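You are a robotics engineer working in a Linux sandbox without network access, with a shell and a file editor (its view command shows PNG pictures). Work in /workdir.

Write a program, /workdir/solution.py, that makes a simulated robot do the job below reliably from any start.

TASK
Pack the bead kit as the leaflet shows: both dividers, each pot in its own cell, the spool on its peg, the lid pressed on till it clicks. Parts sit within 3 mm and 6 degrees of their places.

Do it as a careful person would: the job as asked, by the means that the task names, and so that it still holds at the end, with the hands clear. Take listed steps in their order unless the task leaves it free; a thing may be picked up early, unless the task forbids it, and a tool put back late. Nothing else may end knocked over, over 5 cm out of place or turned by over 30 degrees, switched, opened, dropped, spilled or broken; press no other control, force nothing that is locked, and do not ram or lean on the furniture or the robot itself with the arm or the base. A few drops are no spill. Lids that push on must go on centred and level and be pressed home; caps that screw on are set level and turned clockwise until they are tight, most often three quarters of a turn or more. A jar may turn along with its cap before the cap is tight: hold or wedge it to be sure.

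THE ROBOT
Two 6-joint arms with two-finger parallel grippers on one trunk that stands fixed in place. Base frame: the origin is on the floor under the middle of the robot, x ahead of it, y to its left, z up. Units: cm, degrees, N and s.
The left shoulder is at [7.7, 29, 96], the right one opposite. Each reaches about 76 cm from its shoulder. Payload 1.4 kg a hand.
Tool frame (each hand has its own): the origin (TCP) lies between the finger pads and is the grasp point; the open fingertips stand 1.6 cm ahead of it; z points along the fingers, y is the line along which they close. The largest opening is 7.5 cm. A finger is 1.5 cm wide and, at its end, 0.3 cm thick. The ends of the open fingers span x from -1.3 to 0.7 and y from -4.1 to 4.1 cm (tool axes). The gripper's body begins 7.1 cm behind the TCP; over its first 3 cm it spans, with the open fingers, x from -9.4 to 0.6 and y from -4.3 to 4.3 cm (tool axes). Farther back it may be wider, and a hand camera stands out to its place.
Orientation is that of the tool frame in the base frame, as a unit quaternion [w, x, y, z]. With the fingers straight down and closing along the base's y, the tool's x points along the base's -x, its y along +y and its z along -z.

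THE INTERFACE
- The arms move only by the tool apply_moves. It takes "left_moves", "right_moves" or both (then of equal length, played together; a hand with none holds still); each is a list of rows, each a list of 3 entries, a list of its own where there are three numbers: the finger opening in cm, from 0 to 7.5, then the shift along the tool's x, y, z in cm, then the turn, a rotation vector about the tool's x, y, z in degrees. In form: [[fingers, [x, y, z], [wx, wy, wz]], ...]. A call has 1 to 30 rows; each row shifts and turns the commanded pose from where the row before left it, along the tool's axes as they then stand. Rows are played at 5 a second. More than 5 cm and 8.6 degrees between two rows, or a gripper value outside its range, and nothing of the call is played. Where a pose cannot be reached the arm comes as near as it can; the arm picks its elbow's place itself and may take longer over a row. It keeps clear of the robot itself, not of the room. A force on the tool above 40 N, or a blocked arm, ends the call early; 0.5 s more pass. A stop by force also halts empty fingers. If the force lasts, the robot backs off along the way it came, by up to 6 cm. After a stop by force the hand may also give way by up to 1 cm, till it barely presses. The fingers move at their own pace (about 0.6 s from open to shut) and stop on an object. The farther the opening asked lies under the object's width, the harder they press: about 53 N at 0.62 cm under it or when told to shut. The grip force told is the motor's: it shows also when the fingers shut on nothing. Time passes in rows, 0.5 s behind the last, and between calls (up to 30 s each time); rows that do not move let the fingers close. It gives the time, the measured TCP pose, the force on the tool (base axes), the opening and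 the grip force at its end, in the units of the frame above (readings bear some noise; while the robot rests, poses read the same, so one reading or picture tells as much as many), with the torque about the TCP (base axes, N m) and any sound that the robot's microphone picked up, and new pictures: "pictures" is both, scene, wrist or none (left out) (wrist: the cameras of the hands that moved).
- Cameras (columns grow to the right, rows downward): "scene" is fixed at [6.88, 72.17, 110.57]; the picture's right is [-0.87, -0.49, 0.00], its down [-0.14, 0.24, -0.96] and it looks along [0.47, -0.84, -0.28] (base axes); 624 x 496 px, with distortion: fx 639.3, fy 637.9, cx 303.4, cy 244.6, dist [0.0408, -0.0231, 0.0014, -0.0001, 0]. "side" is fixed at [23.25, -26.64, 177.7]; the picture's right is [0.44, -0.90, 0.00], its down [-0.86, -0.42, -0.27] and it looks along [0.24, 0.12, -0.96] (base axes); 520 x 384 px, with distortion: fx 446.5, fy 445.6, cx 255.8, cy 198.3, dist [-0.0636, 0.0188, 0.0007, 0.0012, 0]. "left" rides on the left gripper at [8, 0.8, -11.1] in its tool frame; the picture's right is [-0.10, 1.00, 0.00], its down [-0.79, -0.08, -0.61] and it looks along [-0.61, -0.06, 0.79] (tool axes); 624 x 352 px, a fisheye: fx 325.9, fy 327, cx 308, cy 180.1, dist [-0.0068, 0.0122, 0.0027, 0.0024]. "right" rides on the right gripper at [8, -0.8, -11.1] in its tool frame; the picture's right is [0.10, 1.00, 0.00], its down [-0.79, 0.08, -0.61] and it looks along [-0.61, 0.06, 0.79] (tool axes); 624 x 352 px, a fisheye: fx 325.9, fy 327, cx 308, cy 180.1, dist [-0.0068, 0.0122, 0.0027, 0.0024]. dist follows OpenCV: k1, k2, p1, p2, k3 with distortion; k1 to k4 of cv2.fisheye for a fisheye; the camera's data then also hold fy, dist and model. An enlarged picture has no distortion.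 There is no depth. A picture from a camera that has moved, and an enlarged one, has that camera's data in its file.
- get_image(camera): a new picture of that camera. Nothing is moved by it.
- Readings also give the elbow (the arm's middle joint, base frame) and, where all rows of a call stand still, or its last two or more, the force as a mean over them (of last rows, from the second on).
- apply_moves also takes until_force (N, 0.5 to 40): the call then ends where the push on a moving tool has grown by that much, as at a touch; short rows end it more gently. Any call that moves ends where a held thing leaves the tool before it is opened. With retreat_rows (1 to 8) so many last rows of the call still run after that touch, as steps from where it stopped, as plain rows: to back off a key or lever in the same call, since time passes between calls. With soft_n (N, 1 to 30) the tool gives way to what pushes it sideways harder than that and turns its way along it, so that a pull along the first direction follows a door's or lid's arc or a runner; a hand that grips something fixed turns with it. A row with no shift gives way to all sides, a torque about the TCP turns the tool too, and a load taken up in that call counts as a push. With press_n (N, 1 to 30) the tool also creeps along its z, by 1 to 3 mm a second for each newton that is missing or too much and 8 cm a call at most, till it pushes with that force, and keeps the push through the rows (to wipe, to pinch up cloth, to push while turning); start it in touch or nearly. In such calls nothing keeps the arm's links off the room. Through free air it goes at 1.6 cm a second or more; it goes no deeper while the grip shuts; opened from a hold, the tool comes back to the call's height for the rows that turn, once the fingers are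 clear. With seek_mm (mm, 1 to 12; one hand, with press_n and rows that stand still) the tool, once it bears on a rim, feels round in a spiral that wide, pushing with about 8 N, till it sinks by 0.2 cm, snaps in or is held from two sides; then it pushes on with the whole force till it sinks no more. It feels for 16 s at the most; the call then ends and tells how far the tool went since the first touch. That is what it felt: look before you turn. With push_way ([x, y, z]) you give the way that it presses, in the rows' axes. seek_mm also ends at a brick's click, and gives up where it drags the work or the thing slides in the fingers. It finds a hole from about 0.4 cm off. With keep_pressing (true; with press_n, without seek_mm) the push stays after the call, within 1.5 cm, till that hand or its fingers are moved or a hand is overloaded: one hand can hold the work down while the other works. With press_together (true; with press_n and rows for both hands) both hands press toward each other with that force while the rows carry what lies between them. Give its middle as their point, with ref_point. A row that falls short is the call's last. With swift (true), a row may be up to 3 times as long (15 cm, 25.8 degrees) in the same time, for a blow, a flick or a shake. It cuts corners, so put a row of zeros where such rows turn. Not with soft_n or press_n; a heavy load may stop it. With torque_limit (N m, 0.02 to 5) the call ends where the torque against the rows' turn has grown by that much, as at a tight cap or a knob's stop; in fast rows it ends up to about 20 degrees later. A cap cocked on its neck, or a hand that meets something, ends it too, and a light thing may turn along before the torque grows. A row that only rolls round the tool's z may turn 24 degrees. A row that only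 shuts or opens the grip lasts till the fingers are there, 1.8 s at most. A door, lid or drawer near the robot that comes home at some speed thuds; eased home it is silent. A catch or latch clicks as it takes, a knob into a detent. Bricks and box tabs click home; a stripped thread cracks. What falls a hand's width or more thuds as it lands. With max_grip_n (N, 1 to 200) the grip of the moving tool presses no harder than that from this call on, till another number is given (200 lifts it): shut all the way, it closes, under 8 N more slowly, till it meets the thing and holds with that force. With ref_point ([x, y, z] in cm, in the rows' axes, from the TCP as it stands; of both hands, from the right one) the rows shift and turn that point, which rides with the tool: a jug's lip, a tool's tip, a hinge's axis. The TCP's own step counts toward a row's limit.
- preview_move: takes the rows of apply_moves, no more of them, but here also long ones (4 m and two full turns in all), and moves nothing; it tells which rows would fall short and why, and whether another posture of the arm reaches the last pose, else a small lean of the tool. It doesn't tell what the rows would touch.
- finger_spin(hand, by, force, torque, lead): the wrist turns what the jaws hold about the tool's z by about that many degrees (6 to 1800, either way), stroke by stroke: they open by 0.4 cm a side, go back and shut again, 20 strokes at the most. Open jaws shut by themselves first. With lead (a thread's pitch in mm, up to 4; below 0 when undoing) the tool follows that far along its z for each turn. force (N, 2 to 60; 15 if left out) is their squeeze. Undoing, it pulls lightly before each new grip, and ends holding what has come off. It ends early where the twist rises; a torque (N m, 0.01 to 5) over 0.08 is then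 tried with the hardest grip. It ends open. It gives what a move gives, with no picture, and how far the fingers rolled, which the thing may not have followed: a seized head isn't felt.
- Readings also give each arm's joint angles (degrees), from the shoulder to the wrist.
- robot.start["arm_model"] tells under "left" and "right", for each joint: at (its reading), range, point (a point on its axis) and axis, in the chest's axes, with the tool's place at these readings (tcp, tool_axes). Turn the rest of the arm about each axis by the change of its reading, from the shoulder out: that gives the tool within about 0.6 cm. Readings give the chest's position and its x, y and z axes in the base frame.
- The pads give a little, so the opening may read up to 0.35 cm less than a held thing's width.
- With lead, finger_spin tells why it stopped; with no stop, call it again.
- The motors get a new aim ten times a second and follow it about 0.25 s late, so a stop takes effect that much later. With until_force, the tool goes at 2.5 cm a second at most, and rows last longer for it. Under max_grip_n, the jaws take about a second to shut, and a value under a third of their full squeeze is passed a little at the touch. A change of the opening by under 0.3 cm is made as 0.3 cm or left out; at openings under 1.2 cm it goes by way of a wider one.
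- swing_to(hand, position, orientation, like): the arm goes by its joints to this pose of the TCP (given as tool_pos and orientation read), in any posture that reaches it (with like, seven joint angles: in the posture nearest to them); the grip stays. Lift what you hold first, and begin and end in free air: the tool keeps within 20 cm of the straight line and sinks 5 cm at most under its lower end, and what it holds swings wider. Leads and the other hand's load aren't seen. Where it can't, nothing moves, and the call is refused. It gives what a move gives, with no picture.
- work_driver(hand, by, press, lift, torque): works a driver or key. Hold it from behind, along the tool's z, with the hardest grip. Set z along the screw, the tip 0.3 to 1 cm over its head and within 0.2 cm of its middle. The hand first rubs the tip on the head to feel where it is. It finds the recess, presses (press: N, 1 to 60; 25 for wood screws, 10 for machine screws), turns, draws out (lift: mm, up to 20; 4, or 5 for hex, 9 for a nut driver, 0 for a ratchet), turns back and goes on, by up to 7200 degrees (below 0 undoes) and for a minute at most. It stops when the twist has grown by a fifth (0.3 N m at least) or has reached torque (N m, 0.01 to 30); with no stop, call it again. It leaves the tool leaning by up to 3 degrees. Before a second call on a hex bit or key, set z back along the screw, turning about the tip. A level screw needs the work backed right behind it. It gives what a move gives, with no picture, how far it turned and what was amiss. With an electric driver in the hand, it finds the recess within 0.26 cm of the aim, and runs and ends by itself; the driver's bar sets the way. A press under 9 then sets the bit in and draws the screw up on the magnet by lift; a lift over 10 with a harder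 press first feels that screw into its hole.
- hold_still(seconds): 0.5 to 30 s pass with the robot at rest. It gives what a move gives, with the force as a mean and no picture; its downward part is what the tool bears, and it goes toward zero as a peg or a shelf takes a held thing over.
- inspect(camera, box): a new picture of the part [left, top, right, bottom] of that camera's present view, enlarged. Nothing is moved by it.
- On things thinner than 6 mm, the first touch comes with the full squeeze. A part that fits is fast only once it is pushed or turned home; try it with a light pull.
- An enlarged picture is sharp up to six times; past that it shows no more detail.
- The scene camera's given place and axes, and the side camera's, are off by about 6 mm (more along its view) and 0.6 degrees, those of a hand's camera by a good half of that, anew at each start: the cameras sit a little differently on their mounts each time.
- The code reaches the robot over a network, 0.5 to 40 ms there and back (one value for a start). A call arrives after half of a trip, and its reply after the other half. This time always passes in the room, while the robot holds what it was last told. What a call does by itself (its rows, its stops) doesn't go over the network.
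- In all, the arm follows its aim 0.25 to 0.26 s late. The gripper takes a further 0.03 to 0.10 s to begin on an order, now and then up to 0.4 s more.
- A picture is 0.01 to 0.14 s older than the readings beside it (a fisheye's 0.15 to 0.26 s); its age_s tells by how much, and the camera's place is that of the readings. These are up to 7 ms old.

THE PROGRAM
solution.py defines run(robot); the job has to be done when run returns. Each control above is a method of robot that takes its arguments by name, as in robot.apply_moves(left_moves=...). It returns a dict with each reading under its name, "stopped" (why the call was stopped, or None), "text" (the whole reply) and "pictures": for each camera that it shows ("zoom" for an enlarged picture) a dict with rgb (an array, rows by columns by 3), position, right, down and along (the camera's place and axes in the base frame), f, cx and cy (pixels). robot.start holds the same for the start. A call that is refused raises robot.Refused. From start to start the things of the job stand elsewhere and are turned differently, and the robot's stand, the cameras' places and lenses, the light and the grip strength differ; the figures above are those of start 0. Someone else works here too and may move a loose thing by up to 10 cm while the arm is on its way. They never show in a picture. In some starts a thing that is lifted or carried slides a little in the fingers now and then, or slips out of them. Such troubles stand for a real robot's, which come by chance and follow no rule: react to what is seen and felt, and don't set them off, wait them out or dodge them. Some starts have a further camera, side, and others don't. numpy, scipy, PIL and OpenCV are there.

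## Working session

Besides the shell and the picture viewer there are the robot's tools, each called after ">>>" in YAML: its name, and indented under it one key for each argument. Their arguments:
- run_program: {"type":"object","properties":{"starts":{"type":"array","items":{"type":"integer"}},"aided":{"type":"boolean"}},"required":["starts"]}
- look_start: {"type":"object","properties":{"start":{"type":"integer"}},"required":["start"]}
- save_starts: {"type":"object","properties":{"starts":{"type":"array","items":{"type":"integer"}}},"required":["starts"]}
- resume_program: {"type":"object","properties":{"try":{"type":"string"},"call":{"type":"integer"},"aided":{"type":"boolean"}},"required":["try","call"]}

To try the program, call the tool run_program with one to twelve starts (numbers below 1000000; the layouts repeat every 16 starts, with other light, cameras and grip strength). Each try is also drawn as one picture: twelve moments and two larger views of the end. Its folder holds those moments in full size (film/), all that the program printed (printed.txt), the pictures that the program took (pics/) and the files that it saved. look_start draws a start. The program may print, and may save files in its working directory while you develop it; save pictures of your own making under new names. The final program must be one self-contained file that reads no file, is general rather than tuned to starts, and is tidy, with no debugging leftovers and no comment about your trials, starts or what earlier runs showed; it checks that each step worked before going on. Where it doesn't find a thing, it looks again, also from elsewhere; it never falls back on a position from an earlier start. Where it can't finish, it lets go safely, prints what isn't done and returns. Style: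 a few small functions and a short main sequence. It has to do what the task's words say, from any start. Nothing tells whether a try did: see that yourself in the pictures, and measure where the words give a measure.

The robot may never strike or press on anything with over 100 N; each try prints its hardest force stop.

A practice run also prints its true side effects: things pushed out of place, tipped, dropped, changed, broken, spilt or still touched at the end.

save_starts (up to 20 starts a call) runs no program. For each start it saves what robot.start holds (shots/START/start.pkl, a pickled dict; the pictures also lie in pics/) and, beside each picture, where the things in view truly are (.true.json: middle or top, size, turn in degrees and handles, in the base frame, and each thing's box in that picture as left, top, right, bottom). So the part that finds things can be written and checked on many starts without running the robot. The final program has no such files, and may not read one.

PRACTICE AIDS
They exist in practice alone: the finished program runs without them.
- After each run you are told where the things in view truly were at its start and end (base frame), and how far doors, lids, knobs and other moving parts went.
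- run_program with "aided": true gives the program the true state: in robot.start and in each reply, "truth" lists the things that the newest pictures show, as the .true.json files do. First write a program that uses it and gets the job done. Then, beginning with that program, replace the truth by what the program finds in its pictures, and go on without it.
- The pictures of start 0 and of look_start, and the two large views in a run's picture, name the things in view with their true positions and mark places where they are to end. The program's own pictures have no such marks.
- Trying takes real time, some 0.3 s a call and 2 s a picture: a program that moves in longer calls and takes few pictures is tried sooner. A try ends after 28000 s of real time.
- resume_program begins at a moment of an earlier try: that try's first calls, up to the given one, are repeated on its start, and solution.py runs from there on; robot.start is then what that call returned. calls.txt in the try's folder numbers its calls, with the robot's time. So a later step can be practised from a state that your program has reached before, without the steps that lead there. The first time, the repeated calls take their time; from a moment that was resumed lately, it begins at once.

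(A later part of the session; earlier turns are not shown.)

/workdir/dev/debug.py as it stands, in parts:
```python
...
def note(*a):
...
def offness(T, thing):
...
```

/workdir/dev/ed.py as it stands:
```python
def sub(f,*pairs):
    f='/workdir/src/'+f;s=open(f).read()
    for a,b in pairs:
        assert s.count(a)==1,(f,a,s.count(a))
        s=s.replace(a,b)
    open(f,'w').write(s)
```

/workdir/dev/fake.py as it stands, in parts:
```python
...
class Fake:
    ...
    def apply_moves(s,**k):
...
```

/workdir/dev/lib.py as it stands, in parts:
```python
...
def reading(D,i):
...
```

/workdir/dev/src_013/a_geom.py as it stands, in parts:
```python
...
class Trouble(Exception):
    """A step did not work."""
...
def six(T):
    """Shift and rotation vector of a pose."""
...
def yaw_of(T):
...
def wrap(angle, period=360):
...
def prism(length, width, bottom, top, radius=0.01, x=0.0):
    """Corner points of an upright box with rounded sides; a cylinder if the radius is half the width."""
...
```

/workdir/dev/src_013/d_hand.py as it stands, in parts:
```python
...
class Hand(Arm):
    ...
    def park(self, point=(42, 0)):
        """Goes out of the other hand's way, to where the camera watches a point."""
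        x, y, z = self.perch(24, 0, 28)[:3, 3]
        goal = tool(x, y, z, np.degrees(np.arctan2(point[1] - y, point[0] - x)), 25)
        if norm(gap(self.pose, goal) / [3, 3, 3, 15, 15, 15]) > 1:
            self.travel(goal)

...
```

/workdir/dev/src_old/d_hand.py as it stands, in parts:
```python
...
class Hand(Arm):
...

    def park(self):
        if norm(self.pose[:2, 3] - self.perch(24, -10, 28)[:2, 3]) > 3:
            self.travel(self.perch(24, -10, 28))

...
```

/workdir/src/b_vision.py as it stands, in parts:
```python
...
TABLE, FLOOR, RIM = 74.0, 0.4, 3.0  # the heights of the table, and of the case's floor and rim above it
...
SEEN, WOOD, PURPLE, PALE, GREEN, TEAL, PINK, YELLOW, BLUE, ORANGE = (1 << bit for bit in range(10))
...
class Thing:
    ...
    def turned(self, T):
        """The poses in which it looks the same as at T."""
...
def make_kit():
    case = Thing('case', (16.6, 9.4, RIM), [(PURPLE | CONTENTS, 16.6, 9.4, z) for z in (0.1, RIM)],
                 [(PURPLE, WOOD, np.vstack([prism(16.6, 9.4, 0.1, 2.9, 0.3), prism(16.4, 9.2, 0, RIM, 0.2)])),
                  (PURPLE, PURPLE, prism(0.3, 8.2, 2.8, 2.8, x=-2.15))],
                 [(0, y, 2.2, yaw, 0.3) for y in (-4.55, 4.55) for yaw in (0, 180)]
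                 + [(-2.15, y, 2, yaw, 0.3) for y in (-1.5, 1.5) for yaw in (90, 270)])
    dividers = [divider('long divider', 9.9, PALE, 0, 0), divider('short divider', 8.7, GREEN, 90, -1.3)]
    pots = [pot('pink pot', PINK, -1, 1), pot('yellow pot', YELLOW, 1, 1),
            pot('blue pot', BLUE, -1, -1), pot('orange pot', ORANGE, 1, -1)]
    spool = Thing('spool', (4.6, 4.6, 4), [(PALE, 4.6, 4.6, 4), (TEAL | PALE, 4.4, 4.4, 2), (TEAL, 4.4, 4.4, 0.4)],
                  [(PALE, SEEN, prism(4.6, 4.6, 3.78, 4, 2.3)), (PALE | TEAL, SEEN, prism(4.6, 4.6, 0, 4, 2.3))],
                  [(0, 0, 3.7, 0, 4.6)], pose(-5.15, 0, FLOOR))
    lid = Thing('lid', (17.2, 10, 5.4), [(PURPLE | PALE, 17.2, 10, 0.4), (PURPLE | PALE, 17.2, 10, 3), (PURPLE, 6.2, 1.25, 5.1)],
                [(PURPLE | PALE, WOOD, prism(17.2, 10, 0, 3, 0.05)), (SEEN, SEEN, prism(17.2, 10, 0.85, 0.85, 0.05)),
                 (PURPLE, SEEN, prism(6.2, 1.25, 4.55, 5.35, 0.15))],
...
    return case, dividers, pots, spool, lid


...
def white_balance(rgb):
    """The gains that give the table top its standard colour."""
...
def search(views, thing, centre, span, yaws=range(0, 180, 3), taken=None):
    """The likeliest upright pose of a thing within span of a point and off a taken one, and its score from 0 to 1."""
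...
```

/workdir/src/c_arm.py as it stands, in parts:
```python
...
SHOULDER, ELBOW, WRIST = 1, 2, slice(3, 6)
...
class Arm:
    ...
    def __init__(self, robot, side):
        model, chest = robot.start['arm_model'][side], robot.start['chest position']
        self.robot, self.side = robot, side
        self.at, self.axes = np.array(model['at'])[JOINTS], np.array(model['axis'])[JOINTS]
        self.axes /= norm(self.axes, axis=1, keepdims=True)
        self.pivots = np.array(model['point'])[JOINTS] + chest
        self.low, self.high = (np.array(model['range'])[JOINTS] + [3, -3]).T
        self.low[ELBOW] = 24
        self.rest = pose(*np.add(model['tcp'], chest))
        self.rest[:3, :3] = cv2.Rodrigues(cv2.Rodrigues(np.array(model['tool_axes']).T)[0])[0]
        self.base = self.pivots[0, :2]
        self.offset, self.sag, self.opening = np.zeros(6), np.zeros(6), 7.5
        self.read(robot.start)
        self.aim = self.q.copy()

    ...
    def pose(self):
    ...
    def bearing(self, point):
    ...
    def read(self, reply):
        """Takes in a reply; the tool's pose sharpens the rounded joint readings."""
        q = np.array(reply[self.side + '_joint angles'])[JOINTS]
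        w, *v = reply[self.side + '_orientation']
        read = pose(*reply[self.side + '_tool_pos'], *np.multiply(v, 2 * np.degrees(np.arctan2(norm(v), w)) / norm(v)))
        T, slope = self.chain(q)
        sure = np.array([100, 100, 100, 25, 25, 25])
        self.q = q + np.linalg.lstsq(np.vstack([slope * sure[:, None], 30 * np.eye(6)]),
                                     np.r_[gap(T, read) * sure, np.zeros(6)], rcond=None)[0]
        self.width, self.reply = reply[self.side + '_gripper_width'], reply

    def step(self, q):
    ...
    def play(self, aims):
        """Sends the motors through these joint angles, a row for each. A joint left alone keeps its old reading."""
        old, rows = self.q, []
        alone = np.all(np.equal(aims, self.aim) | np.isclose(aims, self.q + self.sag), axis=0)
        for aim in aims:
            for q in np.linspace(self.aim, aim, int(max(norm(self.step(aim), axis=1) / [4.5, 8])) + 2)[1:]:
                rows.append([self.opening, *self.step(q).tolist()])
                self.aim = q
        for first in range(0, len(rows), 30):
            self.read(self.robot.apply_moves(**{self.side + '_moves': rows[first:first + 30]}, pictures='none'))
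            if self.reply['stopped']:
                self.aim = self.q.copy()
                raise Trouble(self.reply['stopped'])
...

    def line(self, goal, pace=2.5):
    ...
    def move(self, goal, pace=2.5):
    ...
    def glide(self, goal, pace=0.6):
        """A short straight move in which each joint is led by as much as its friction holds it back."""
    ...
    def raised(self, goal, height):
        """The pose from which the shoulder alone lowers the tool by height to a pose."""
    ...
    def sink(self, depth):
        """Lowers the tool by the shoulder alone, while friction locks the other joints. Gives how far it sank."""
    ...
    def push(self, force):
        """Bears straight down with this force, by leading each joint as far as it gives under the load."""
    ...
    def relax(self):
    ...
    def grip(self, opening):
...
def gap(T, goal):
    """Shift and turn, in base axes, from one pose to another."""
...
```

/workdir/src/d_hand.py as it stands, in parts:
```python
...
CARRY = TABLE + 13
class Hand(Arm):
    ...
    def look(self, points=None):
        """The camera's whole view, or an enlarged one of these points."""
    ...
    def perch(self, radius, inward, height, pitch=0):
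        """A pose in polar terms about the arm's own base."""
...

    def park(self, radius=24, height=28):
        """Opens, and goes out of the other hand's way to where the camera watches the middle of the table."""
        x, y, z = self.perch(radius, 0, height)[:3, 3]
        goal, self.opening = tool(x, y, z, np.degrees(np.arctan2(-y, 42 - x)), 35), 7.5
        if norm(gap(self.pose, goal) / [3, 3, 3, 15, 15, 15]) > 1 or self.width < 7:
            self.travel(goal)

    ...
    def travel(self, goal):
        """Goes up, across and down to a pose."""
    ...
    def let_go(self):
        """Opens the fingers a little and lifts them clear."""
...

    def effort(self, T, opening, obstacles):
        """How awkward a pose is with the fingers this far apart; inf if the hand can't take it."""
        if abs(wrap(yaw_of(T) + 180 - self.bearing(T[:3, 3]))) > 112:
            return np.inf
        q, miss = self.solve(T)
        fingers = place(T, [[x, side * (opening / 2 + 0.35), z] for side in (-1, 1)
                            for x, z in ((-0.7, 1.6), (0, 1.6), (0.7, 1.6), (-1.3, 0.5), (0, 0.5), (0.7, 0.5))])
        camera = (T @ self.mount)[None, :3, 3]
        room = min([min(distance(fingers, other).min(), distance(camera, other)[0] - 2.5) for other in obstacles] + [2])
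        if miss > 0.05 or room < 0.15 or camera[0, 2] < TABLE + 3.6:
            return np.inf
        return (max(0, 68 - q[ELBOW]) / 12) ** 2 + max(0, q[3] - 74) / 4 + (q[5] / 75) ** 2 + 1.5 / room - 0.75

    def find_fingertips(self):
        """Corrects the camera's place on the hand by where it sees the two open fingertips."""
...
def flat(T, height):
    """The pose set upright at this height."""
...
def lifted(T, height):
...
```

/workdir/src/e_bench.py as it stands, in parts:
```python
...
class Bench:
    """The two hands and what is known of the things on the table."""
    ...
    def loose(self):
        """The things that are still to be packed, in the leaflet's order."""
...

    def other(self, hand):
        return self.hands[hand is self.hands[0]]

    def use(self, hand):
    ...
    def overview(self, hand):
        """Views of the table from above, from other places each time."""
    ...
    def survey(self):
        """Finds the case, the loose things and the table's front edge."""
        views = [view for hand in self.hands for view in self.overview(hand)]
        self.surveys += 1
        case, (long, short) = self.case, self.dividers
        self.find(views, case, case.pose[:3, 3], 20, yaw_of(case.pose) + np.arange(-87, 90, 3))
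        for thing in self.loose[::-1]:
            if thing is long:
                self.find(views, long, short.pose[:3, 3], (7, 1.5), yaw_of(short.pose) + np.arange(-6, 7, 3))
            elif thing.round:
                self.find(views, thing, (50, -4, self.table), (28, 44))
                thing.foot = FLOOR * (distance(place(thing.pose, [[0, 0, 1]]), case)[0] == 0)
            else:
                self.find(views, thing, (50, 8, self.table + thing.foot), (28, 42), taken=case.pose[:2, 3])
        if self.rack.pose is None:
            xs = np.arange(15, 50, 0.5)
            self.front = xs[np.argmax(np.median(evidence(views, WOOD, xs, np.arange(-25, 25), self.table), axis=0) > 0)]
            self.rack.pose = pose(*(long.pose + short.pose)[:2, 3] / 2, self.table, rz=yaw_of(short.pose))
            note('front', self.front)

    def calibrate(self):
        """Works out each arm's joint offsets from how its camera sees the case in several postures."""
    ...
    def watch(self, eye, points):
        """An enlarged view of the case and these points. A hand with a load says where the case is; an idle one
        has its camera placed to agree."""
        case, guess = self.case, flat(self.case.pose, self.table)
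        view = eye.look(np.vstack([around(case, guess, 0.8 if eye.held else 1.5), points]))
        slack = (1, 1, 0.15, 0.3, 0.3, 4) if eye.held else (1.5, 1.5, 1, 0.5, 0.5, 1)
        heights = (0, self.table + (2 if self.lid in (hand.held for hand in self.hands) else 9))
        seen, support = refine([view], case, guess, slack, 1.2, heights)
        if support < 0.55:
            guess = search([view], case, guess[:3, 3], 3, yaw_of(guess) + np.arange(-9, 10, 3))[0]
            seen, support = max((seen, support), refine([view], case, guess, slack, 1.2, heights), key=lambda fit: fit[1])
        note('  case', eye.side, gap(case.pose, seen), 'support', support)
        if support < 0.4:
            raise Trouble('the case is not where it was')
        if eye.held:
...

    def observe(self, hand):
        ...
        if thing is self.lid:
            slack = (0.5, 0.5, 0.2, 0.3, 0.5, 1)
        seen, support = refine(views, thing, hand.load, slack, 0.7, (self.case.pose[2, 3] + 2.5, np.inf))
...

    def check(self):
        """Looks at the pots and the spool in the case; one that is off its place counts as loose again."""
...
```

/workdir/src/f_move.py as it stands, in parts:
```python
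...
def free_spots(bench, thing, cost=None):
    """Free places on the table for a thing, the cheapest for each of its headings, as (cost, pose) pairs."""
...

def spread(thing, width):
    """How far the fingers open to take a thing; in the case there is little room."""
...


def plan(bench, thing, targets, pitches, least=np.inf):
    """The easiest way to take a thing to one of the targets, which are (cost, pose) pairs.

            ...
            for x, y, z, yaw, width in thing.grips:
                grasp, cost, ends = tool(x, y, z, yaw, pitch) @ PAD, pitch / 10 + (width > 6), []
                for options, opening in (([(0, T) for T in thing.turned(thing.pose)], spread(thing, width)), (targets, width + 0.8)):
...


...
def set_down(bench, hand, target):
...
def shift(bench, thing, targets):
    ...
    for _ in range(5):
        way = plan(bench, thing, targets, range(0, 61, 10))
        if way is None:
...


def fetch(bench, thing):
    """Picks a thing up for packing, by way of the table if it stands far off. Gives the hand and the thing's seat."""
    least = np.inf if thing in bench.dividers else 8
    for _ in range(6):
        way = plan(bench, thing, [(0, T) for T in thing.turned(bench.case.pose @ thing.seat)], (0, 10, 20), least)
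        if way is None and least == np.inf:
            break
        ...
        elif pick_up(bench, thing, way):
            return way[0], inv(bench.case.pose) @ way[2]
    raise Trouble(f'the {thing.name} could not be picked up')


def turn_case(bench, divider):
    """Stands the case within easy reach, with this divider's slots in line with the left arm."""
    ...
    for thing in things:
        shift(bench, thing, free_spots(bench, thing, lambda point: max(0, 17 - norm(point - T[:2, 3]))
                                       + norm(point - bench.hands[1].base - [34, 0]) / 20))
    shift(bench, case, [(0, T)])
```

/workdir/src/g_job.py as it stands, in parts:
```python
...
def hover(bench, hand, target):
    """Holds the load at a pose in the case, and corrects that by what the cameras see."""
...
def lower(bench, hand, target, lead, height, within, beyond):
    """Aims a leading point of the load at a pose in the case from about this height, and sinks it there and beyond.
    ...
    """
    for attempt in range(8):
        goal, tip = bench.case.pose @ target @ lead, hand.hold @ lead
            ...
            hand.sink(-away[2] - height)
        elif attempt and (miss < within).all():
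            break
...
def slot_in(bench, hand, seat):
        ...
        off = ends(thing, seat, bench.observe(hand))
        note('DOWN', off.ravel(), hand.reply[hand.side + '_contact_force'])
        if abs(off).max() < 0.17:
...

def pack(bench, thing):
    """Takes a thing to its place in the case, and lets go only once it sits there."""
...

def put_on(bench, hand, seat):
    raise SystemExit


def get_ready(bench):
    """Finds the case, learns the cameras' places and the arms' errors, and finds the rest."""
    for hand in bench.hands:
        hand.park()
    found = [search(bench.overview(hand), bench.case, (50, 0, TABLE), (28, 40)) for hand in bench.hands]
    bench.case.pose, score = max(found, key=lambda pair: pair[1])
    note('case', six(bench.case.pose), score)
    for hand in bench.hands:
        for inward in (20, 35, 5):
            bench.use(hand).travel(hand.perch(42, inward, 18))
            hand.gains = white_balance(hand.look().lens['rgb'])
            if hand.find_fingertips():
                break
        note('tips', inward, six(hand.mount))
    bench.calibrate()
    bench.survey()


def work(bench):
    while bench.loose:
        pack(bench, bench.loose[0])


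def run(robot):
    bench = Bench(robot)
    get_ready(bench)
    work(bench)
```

```bash
cd /workdir && cp -r src dev/src_018 && python3 - <<'E'
import sys;sys.path.insert(0,'dev')
from ed import sub
sub('b_vision.py',
("""                [(PURPLE | PALE, WOOD, prism(17.2, 10, 0, 3, 0.05)), (SEEN, SEEN, prism(17.2, 10, 0.85, 0.85, 0.05)),
                 (PURPLE, SEEN, prism(6.2, 1.25, 4.55, 5.35, 0.15))],
""","""                [(PURPLE | PALE, WOOD, np.vstack([prism(17.2, 10, 0, 0.85), prism(17, 9.8, 3, 3)])),
                 (PURPLE, SEEN, prism(6.2, 1.25, 4.55, 5.35, 0.15)), *[(SEEN, SEEN, prism(17.2, 10, z, z)) for z in (0, 0.85)]],
"""))
sub('c_arm.py',
("self.offset, self.sag, self.opening = np.zeros(6), np.zeros(6), 7.5","self.offset, self.sag, self.opening, self.heard = np.zeros(6), np.zeros(6), 7.5, ''"),
("""        self.width, self.reply = reply[self.side + '_gripper_width'], reply
""","""        self.width = reply[self.side + '_gripper_width']
        self.heard += str(reply.get('heard') or '')
"""),
("""            self.read(self.robot.apply_moves(**{self.side + '_moves': rows[first:first + 30]}, pictures='none'))
            if self.reply['stopped']:
                self.aim = self.q.copy()
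                raise Trouble(self.reply['stopped'])
        self.q = np.where(alone & (abs(self.q - old) < 0.45), old, self.q)
""","""            reply = self.robot.apply_moves(**{self.side + '_moves': rows[first:first + 30]}, pictures='none')
            self.read(reply)
            if reply['stopped']:
                self.aim = self.q.copy()
                raise Trouble(reply['stopped'])
        self.q = np.where(alone & (abs(self.q - old) < 0.4), (2 * old + self.q) / 3, self.q)
"""),
("A joint left alone keeps its old reading.","Readings of idle joints are averaged."))
sub('d_hand.py',
('''"""Opens, and goes out of the other hand's way to where the camera watches the middle of the table."""''','''"""Goes out of the other hand's way to where the camera watches the middle of the table; opens if empty."""'''),
("""42 - x)), 35), 7.5
        if norm(gap(self.pose, goal) / [3, 3, 3, 15, 15, 15]) > 1 or self.width < 7:
""","""42 - x)), 35), 0 if self.held else 7.5
        if norm(gap(self.pose, goal) / [3, 3, 3, 15, 15, 15]) > 1 or self.width < self.opening - 0.5:
"""),
("""    def park(self, radius=24, height=28):""","""    def park(self):"""),
("self.perch(radius, 0, height)[:3, 3]","self.perch(24, 0, 28)[:3, 3]"),
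("(max(0, 68 - q[ELBOW]) / 12) ** 2","(max(0, 70 - q[ELBOW]) / 10) ** 2"),
("""    def effort(self""",'''    def withdraw(self):
        """Rises from wherever it was stopped, with its load if it still has one."""
        self.grip(self.opening)
        if self.held and self.width < 0.1:
            self.held.pose, self.held = flat(self.load, TABLE), None
        if self.pose[2, 3] < CARRY - 3:
            if not self.held:
                self.let_go()
            self.move(lifted(self.pose, max(1, CARRY - self.pose[2, 3])))

    def effort(self'''))
sub('e_bench.py',
("""    def other(self, hand):""","""    def holder(self, thing):
        return next((hand for hand in self.hands if hand.held is thing), None)

    def other(self, hand):"""),
("(2 if self.lid in (hand.held for hand in self.hands) else 9)","(2 if self.holder(self.lid) else 9)"),
("""        for thing in self.loose[::-1]:
            if thing is long:""","""        for thing in [thing for thing in self.loose[::-1] if not self.holder(thing)]:
            if thing is long:"""),
("slack = (0.5, 0.5, 0.2, 0.3, 0.5, 1)","slack = (0.5, 0.3, 0.2, 0.3, 0.7, 0.4)"))
sub('f_move.py',
("def plan(bench, thing, targets, pitches, least=np.inf):","def plan(bench, hands, thing, targets, pitches, least=np.inf):"),
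("""        for hand in bench.hands:
            for x, y, z, yaw""","""        for hand in [hand for hand in hands if not hand.held]:
            for x, y, z, yaw"""),
("pitch / 10 + (width > 6)","pitch / 20 + (width > 6)"),
("way = plan(bench, thing, targets, range","way = plan(bench, bench.hands, thing, targets, range"),
('''def fetch(bench, thing):
    """Picks a thing up for packing, by way of the table if it stands far off. Gives the hand and the thing's seat."""
    least = np.inf if thing in bench.dividers else 8
    for _ in range(6):
        way = plan(bench, thing, [(0, T) for T in thing.turned(bench.case.pose @ thing.seat)], (0, 10, 20), least)
''','''def put_away(bench, hand):
    """Stands the held thing on the table, well clear of the case."""
    thing, obstacles = hand.held, bench.obstacles(hand.held)
    spots = free_spots(bench, thing, aside(hand, bench.case.pose, 0 if thing is bench.case else 28))
    set_down(bench, hand, min(spots, key=lambda spot: spot[0] + hand.effort(spot[1] @ inv(hand.hold), hand.width + 1, obstacles))[1])


def fetch(bench, thing, hands):
    """Picks a thing up for packing, by way of the table if it stands far off. Gives the hand."""
    least = np.inf if thing in bench.dividers else 10
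    for _ in range(6):
        way = plan(bench, hands, thing, [(0, T) for T in thing.turned(bench.case.pose @ thing.seat)], (0, 10, 20), least)
'''),
("            return way[0], inv(bench.case.pose) @ way[2]\n","            return way[0]\n"),
("""def spread(thing""",'''def aside(hand, T, clearance):
    """A cost for places that favours those within easy reach of a hand, but clear of a pose."""
    return lambda point: max(0, clearance - norm(point - T[:2, 3])) + norm(point - hand.base - [34, 0]) / 20


def spread(thing'''),
("""free_spots(bench, thing, lambda point: max(0, 17 - norm(point - T[:2, 3]))
                                       + norm(point - bench.hands[1].base - [34, 0]) / 20))""","free_spots(bench, thing, aside(bench.hands[1], T, 17)))"))
s=open('src/g_job.py').read()
s=s[:s.index('def pack(bench')].replace(", hand.reply[hand.side + '_contact_force'])",")")+'''def put_on(bench, hand, seat):
    """Hooks the held lid over the far end of the case, draws it level and presses it; True if it clicked."""
    lead, hand.heard = pose(8.4), ''
    gate = seat @ lead @ pose(0.1, 0, RIM - seat[2, 3], ry=1.5) @ inv(lead)
    hover(bench, hand, inv(bench.case.pose) @ hand.raised(bench.case.pose @ gate @ inv(hand.hold), 2.4) @ hand.hold)
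    height = lower(bench, hand, gate, lead, 2.4, (0.35, 0.2, 0.45), 0.8)[2, 3]
    if height > RIM + 0.5:
        raise Trouble('the lid stands on the pots')
    if height < RIM - 0.17:
        hand.glide(bench.case.pose @ seat @ pose(-0.4) @ inv(hand.hold))
        for force in (8, 14, 20, 25, 30, 35):
            hand.push(force)
            note('PUSH', force, hand.heard, offness(inv(bench.case.pose) @ hand.load, hand.held))
            if 'snap' in hand.heard:
                return True
    hand.relax()
    hand.sink(-2)
    return False


def pack(bench, thing):
    """Takes a thing to its place in the case, and lets go only once it sits there."""
    case, hands = bench.case, bench.hands
    if thing in bench.dividers:
        turn_case(bench, thing)
        if len(bench.sightings) < 2:
            bench.calibrate()
    if thing is bench.lid:
        hands = [min(hands, key=lambda hand: abs(wrap(yaw_of(case.pose) - hand.bearing(case.pose[:2, 3]), 180)))]
    hand = bench.use(bench.holder(thing) or fetch(bench, thing, hands))
    seat = min(thing.turned(thing.seat), key=lambda T: hand.effort(case.pose @ T @ inv(hand.hold), hand.width + 0.8, bench.obstacles(thing, True)))
    step = put_on if thing is bench.lid else set_in if thing.round else slot_in
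    if not any(step(bench, hand, seat) for _ in range(5)):
        raise Trouble(f'the {thing.name} does not go in')
    bench.packed.append(thing)
    hand.let_go()
    if thing.round:
        bench.check()


def get_ready(bench):
    """Finds the case, and learns the cameras' places and the arms' errors."""
    found = [search(bench.overview(hand), bench.case, (50, 0, TABLE), (28, 40)) for hand in bench.hands]
    bench.case.pose, score = max(found, key=lambda pair: pair[1])
    note('case', six(bench.case.pose), score)
    for hand in bench.hands:
        for inward in (20, 35, 5):
            bench.use(hand).travel(hand.perch(42, inward, 18))
            hand.gains = white_balance(hand.look().lens['rgb'])
            if hand.find_fingertips():
                break
        note('tips', inward, six(hand.mount))
    bench.calibrate()


def take_stock(bench):
    """Frees the hands and finds everything. A divider stays in the hand, as it can't stand on the table."""
    for hand in bench.hands:
        hand.withdraw()
        if hand.held and hand.held not in bench.dividers:
            put_away(bench, hand)
        hand.park()
    if not bench.sightings:
        get_ready(bench)
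    bench.survey()
    bench.check()


def leave(bench, hand):
    hand.withdraw()
    if hand.held:
        put_away(bench, hand)
    hand.park()


def attempt(bench, step, *arguments):
    """Runs a step; True if it worked."""
    try:
        step(bench, *arguments)
    except (Trouble, bench.hands[0].robot.Refused) as trouble:
        print(f'{step.__name__}: {trouble}')
        note('TROUBLE', trouble)
        return False
    return True


def work(bench, well=True):
    for _ in range(20):
        if bench.loose:
            well = (well or attempt(bench, take_stock)) and attempt(bench, pack, bench.loose[0])
    for hand in bench.hands:
        attempt(bench, leave, hand)
    print('Not packed: ' + ', '.join(thing.name for thing in bench.loose) if bench.loose else 'The kit is packed and closed.')


def run(robot):
    work(Bench(robot), False)
'''
s=s.replace("for attempt in range(8):","for round_ in range(8):").replace("elif attempt and","elif round_ and")
open('src/g_job.py','w').write(s)
E
grep -n "obstacles" src/*.py
```

```text
src/d_hand.py:92:    def effort(self, T, opening, obstacles):
src/d_hand.py:100:        room = min([min(distance(fingers, other).min(), distance(camera, other)[0] - 2.5) for other in obstacles] + [2])
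src/e_bench.py:31:    def obstacles(self, thing):
src/f_move.py:17:    return [other for other in bench.obstacles(thing) if other not in bench.packed and distance(covered, other).min() < 2.5]
src/f_move.py:52:    obstacles = [other for other in bench.obstacles(thing) if other in bench.loose or thing.size[2] > RIM]
src/f_move.py:60:                        effort, T = min(((extra + hand.effort(T @ grasp, opening, obstacles), T) for extra, T in options),
src/f_move.py:122:    thing, obstacles = hand.held, bench.obstacles(hand.held)
src/f_move.py:124:    set_down(bench, hand, min(spots, key=lambda spot: spot[0] + hand.effort(spot[1] @ inv(hand.hold), hand.width + 1, obstacles))[1])
src/g_job.py:113:    seat = min(thing.turned(thing.seat), key=lambda T: hand.effort(case.pose @ T @ inv(hand.hold), hand.width + 0.8, bench.obstacles(thing, True)))
```

```bash
cd /workdir && wc -l src/*.py && cat src/a_geom.py src/b_vision.py
```

```text
   60 src/a_geom.py
  211 src/b_vision.py
  185 src/c_arm.py
  147 src/d_hand.py
  181 src/e_bench.py
  161 src/f_move.py
  179 src/g_job.py
 1124 total
"""Packs the bead kit: long divider, short divider, four pots, spool, lid.

Lengths are in cm and angles in degrees. A pose is a 4 x 4 matrix. A thing's own frame lies in the
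middle of its underside; the case's x runs from the peg to the pots.
"""
from dataclasses import dataclass

import cv2
import numpy as np
from numpy.linalg import inv, norm
from scipy.optimize import least_squares


class Trouble(Exception):
    """A step did not work."""


# ---------------------------------------------------------------- geometry

def pose(x=0.0, y=0.0, z=0.0, rx=0.0, ry=0.0, rz=0.0):
    """The pose with this shift and rotation vector."""
    T = np.eye(4)
    T[:3, :3] = cv2.Rodrigues(np.radians([rx, ry, rz], dtype=float))[0]
    T[:3, 3] = x, y, z
    return T


def six(T):
    """Shift and rotation vector of a pose."""
    R = T[:3, :3]
    sine = np.array([R[2, 1] - R[1, 2], R[0, 2] - R[2, 0], R[1, 0] - R[0, 1]]) / 2
    angle = np.arctan2(norm(sine), (np.trace(R) - 1) / 2)
    turn = sine * angle / max(norm(sine), 1e-12) if angle < 3 else cv2.Rodrigues(R.copy())[0].ravel()
    return np.r_[T[:3, 3], np.degrees(turn)]


def place(T, points):
    return np.asarray(points) @ T[:3, :3].T + T[:3, 3]


def yaw_of(T):
    return np.degrees(np.arctan2(T[1, 0], T[0, 0]))


def wrap(angle, period=360):
    return (angle + period / 2) % period - period / 2


def tool(x, y, z, yaw, pitch=0.0):
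    """A tool pose with level jaws: the fingers point down, and by pitch toward the heading yaw."""
    return pose(x, y, z, rz=yaw) @ pose(ry=180 - pitch)


def prism(length, width, bottom, top, radius=0.01, x=0.0):
    """Corner points of an upright box with rounded sides; a cylinder if the radius is half the width."""
    count = 3 + int(4 * radius)
    angle = np.radians(np.concatenate([np.linspace(a, a + 90, count) for a in (0, 90, 180, 270)]))
    corner = np.repeat([[1, 1], [-1, 1], [-1, -1], [1, -1]], count, axis=0)
    xy = corner * [length / 2 - radius, width / 2 - radius] + radius * np.c_[np.cos(angle), np.sin(angle)]
    return np.vstack([np.c_[xy + [x, 0], np.full(len(xy), z)] for z in (bottom, top)])


# ---------------------------------------------------------------- the kit

TABLE, FLOOR, RIM = 74.0, 0.4, 3.0  # the heights of the table, and of the case's floor and rim above it
WOOD_RGB = (180, 150, 105)
SEEN, WOOD, PURPLE, PALE, GREEN, TEAL, PINK, YELLOW, BLUE, ORANGE = (1 << bit for bit in range(10))
CONTENTS = GREEN | TEAL | PINK | YELLOW | BLUE | ORANGE
COLOURS = [  # the ranges of hue, saturation and brightness
    (WOOD, 20, 48, 0.27, 0.66, 55, 999), (PALE, 0, 360, 0, 0.26, 90, 999),
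    (PURPLE, 254, 300, 0.14, 1, 55, 999), (PURPLE, -60, 16, 0.14, 0.36, 70, 160),
    (GREEN, 70, 142, 0.25, 1, 55, 999), (TEAL, 150, 188, 0.4, 1, 45, 999),
    (PINK, -26, -2, 0.47, 1, 60, 999), (PINK, -32, 2, 0.3, 1, 180, 999),
    (YELLOW, 31, 66, 0.63, 1, 60, 999), (YELLOW, 42, 66, 0.52, 1, 180, 999),
    (BLUE, 194, 222, 0.48, 1, 55, 999), (BLUE, 194, 222, 0.36, 1, 170, 999),
    (ORANGE, 5, 29, 0.62, 1, 60, 999), (ORANGE, 14, 29, 0.5, 1, 190, 999)]


@dataclass(eq=False)
class Thing:
    name: str
    size: tuple  # length, width, height
    faces: list  # for the search: (colours, length, width, height) of level faces; round if as long as wide
    shapes: list  # for the fit: (own colours, background colours, corner points) of convex parts
    grips: list  # where the finger pads may take it: (x, y, z, yaw, width)
    seat: np.ndarray = None  # its pose in the case
    pose: np.ndarray = None  # where it was last seen
    foot: float = 0.0  # how high above the table it stands

    @property
    def round(self):
        return self.size[0] == self.size[1]

    def turned(self, T):
        """The poses in which it looks the same as at T."""
        return [T @ pose(rz=turn) for turn in range(0, 360, 15 if self.round else 360 if self.name == 'case' else 180)]


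def divider(name, length, colour, yaw, off_centre):
    body = np.vstack([prism(length, 0.3, 0.23, 2.4), prism(length - 0.4, 0.12, 0, 0)])
    return Thing(name, (length, 0.3, 2.4), [(colour, length, 0.3, 2.3)],
                 [(colour, SEEN, body), (colour, SEEN, prism(length, 0.3, 2.4, 2.4))], [(-off_centre, 0, 1.85, 0, 0.3)], pose(3, 0, FLOOR, rz=yaw), foot=0.6)


def pot(name, colour, x, y):
    cap = np.vstack([prism(3.78, 3.78, 3.28, 4.1, 1.89), prism(3.58, 3.58, 4.2, 4.2, 1.79)])
    return Thing(name, (3.8, 3.8, 4.2), [(colour, 3.8, 3.8, 4.2), (colour, 3.8, 3.8, 3.4)], [(colour, SEEN, cap)],
                 [(0, 0, 3.85, 0, 3.8)], pose(3 + 2.57 * x, 2.22 * y, FLOOR))


def make_kit():
    case = Thing('case', (16.6, 9.4, RIM), [(PURPLE | CONTENTS, 16.6, 9.4, z) for z in (0.1, RIM)],
                 [(PURPLE, WOOD, np.vstack([prism(16.6, 9.4, 0.1, 2.9, 0.3), prism(16.4, 9.2, 0, RIM, 0.2)])),
                  (PURPLE, PURPLE, prism(0.3, 8.2, 2.8, 2.8, x=-2.15))],
                 [(0, y, 2.2, yaw, 0.3) for y in (-4.55, 4.55) for yaw in (0, 180)]
                 + [(-2.15, y, 2, yaw, 0.3) for y in (-1.5, 1.5) for yaw in (90, 270)])
    dividers = [divider('long divider', 9.9, PALE, 0, 0), divider('short divider', 8.7, GREEN, 90, -1.3)]
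    pots = [pot('pink pot', PINK, -1, 1), pot('yellow pot', YELLOW, 1, 1),
            pot('blue pot', BLUE, -1, -1), pot('orange pot', ORANGE, 1, -1)]
    spool = Thing('spool', (4.6, 4.6, 4), [(PALE, 4.6, 4.6, 4), (TEAL | PALE, 4.4, 4.4, 2), (TEAL, 4.4, 4.4, 0.4)],
                  [(PALE, SEEN, prism(4.6, 4.6, 3.78, 4, 2.3)), (PALE | TEAL, SEEN, prism(4.6, 4.6, 0, 4, 2.3))],
                  [(0, 0, 3.7, 0, 4.6)], pose(-5.15, 0, FLOOR))
    lid = Thing('lid', (17.2, 10, 5.4), [(PURPLE | PALE, 17.2, 10, 0.4), (PURPLE | PALE, 17.2, 10, 3), (PURPLE, 6.2, 1.25, 5.1)],
                [(PURPLE | PALE, WOOD, np.vstack([prism(17.2, 10, 0, 0.85), prism(17, 9.8, 3, 3)])),
                 (PURPLE, SEEN, prism(6.2, 1.25, 4.55, 5.35, 0.15)), *[(SEEN, SEEN, prism(17.2, 10, z, z)) for z in (0, 0.85)]],
                [(0, 0, 4.7, 0, 1.25), (0, 0, 4.7, 90, 6.2)], pose(z=2.3))
    return case, dividers, pots, spool, lid


# ---------------------------------------------------------------- pictures

def white_balance(rgb):
    """The gains that give the table top its standard colour."""
    hue, saturation, value = cv2.split(cv2.cvtColor(np.float32(rgb), cv2.COLOR_RGB2HSV))
    wood = (abs(hue - 36) < 19) & (abs(saturation - 0.45) < 0.22) & (value > 70)
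    return np.float32(WOOD_RGB / np.median(rgb[wood], axis=0))


def project(lens, points):
    """Pixels of points that are given in the camera's frame."""
    off_axis = norm(points[..., :2], axis=-1, keepdims=True) + 1e-9
    angle = np.arctan2(off_axis, points[..., 2:])
    if lens.get('model') == 'fisheye':
        radius = angle * np.polyval([*lens['dist'][::-1], 1], angle ** 2)
    else:
        radius = np.tan(np.minimum(angle, 1.55))
    return points[..., :2] / off_axis * radius * [lens['f'], lens.get('fy', lens['f'])] + [lens['cx'], lens['cy']]


class View:
    """A picture, the colours that each pixel may show (none on the dark hands), and the pose of its camera."""

    def __init__(self, picture, camera, gains):
        self.lens, self.camera = picture, camera
        self.rgb = cv2.GaussianBlur(np.float32(picture['rgb']) * gains, (0, 0), 0.7)
        hue, saturation, value = cv2.split(cv2.cvtColor(self.rgb, cv2.COLOR_RGB2HSV))
        self.colours = np.full(hue.shape, SEEN, np.uint16)
        for colour, first, last, pale, deep, dim, bright in COLOURS:
            self.colours[((hue - first) % 360 < last - first) & (saturation >= pale) & (saturation <= deep)
                         & (value > dim) & (value < bright)] |= colour
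        self.colours[(value < 85) & (value * saturation < 30) & (self.colours & PURPLE == 0)] = 0

    def pixels(self, points):
        return project(self.lens, place(inv(self.camera), points))

    def scale(self, T):
        """Pixels to a centimetre at a pose."""
        return self.lens['f'] / norm(T[:3, 3] - self.camera[:3, 3])

    def shows(self, pixels, colours):
        return cv2.remap(self.colours, np.float32(pixels), None, cv2.INTER_NEAREST) & colours > 0


def evidence(views, colours, xs, ys, z):
    """A map of a level plane: 1 where it shows these colours, -1 where it doesn't, -0.5 where it is hidden."""
    points = np.stack(np.broadcast_arrays(xs, ys[:, None], z), axis=-1)
    hits, seen = np.sum([[view.shows(view.pixels(points), bits) for bits in (colours, SEEN)] for view in views], axis=0)
    return np.float32(np.where(seen, 2 * hits / np.maximum(seen, 1) - 1, -0.5))


def template(length, width, yaw, cell):
    """Weights that favour a face and count against what lies around it."""
    steps = cell * np.arange(-int((np.hypot(length, width) / 2 + 1.5) / cell), 0.5)
    steps = np.r_[steps, -steps[-2::-1]]
    x, y, _ = np.moveaxis(place(pose(rz=-yaw), np.stack(np.broadcast_arrays(steps, steps[:, None], 0), axis=-1)), -1, 0)
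    beyond = np.hypot(x, y) - length / 2 if length == width else np.maximum(abs(x) - length / 2, abs(y) - width / 2)
    inside, border = beyond < 0.05, (beyond > 0.2) & (beyond < 1.2)
    return np.float32(inside / inside.sum() - border / border.sum()) / 2


def search(views, thing, centre, span, yaws=range(0, 180, 3), taken=None):
    """The likeliest upright pose of a thing within span of a point and off a taken one, and its score from 0 to 1."""
    cell, border = 0.2, thing.size[0] / 2 + 2
    xs, ys = (c + np.arange(-s - border, s + border, cell) for c, s in zip(centre, np.broadcast_to(span, 2)))
    maps = [(evidence(views, colours, xs, ys, centre[2] + height), size) for colours, *size, height in thing.faces]
    best, cut = (None, -1.0), int(border / cell)
    free = 1 if taken is None else norm(np.broadcast_arrays(xs - taken[0], ys[:, None] - taken[1]), axis=0) > 8
    for yaw in [0] if thing.round else yaws:
        scores = np.mean([cv2.filter2D(picture, -1, template(*size, yaw, cell)) for picture, size in maps], axis=0)
        _, score, _, (column, row) = cv2.minMaxLoc((scores * free)[cut:-cut, cut:-cut])
        if score > best[1]:
            best = pose(xs[column + cut], ys[row + cut], centre[2], rz=yaw), score
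    return best


def outline(view, T, corners):
    """Points along the outline of a convex part, with their outward directions in the picture."""
    pixels = view.pixels(place(T, corners))
    hull = cv2.convexHull(np.float32(pixels), returnPoints=False).ravel()
    points, normals = [], []
    for a, b in zip(hull, np.roll(hull, -1)):
        dx, dy = pixels[b] - pixels[a]
        count = int(min(150, np.hypot(dx, dy) / 4 + 0.8))
        points += [corners[a] + (k + 0.5) / count * (corners[b] - corners[a]) for k in range(count)]
        normals += [np.array([dy, -dx]) / (np.hypot(dx, dy) + 1e-9)] * count
    return np.array(points), np.array(normals)


def find_edges(view, pixels, normals, reach, own, background):
    """How far out along each normal the own colours end (nan: nowhere); before the same colour, a lit face."""
    steps = np.arange(-reach - 4, reach + 4.1, 0.5)
    lines = np.float32(pixels[:, None] + normals[:, None] * steps[:, None])
    rgb = cv2.remap(view.rgb, lines, None, cv2.INTER_LINEAR)
    change, inside, outside = rgb[:, 7:-9] - rgb[:, 9:-7], view.shows(lines, own), view.shows(lines, background)
    contrast, outside = (change.mean(axis=-1), outside) if own == background else (norm(change, axis=-1), outside & ~inside)
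    score = contrast * (inside[:, 3:-13] & inside[:, 5:-11] & outside[:, 12:-4] & outside[:, 16:])
    rows, best = np.arange(len(pixels))[:, None], score.argmax(axis=1)[:, None]
    near = np.clip(best + np.arange(-2, 3), 0, score.shape[1] - 1)
    weight = contrast[rows, near] - contrast[rows, near].min(axis=1, keepdims=True) + 1e-6
    return np.where(score.max(axis=1) > 6, (weight * steps[8:-8][near]).sum(axis=1) / weight.sum(axis=1), np.nan)


def edges_near(view, thing, T, reach, heights):
    """Points of the thing's outline, their outward directions, the edges that the picture has near them,
    and how many points are in plain view."""
    found = []
    for own, background, corners in thing.shapes:
        if own != background or reach < 0.3:
            points, normals = outline(view, T, corners)
            pixels = view.pixels(place(T, points))
            out = find_edges(view, pixels, normals, reach * view.scale(T), own, background)
            plain = view.shows(pixels[:, None] + normals[:, None] * [[-2], [4]], own | background).all(axis=1)
            found.append((points, normals, pixels + normals * out[:, None], plain))
    points, normals, edges, plain = map(np.concatenate, zip(*found))
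    useful = np.digitize(place(T, points)[:, 2], heights) == 1
    good = useful & np.isfinite(edges[:, 0])
    return points[good], normals[good], edges[good], np.sum(useful & plain | good)


def refine(views, thing, guess, slack, reach=0.8, heights=(0, np.inf)):
    """Fits the thing's outlines between two heights to the pictures, within slack (six numbers, own axes) of a guess.

    Returns the pose and the share of the visible outline that the pictures bear out.
    """
    def misses(shift):
        T = guess @ pose(*shift)
        return np.concatenate([((view.pixels(place(T, points)) - edges) * normals).sum(axis=1) / view.scale(guess)
                               for view, (points, normals, edges, _) in zip(views, found)]) / (reach / 3)

    shift = np.zeros(6)
    for reach in np.geomspace(reach, max(0.06, 2 / views[0].scale(guess)), 9):
        found = [edges_near(view, thing, guess @ pose(*shift), reach, heights) for view in views]
        if len(misses(shift)) < 12:
            return guess, 0.0
        for _ in range(3):
            miss = misses(shift)
            slope = np.transpose([(misses(shift + step) - miss) / 0.01 for step in 0.01 * np.eye(6)])
            weighted = slope.T * 30 * len(views) / len(miss) / (1 + miss ** 2)
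            shift = shift - np.linalg.solve(weighted @ slope + np.diag(1 / np.square(slack)),
                                            weighted @ miss + shift / np.square(slack))
    return guess @ pose(*shift), np.sum(abs(misses(shift)) < 2) / max(40, sum(count for *_, count in found))
```

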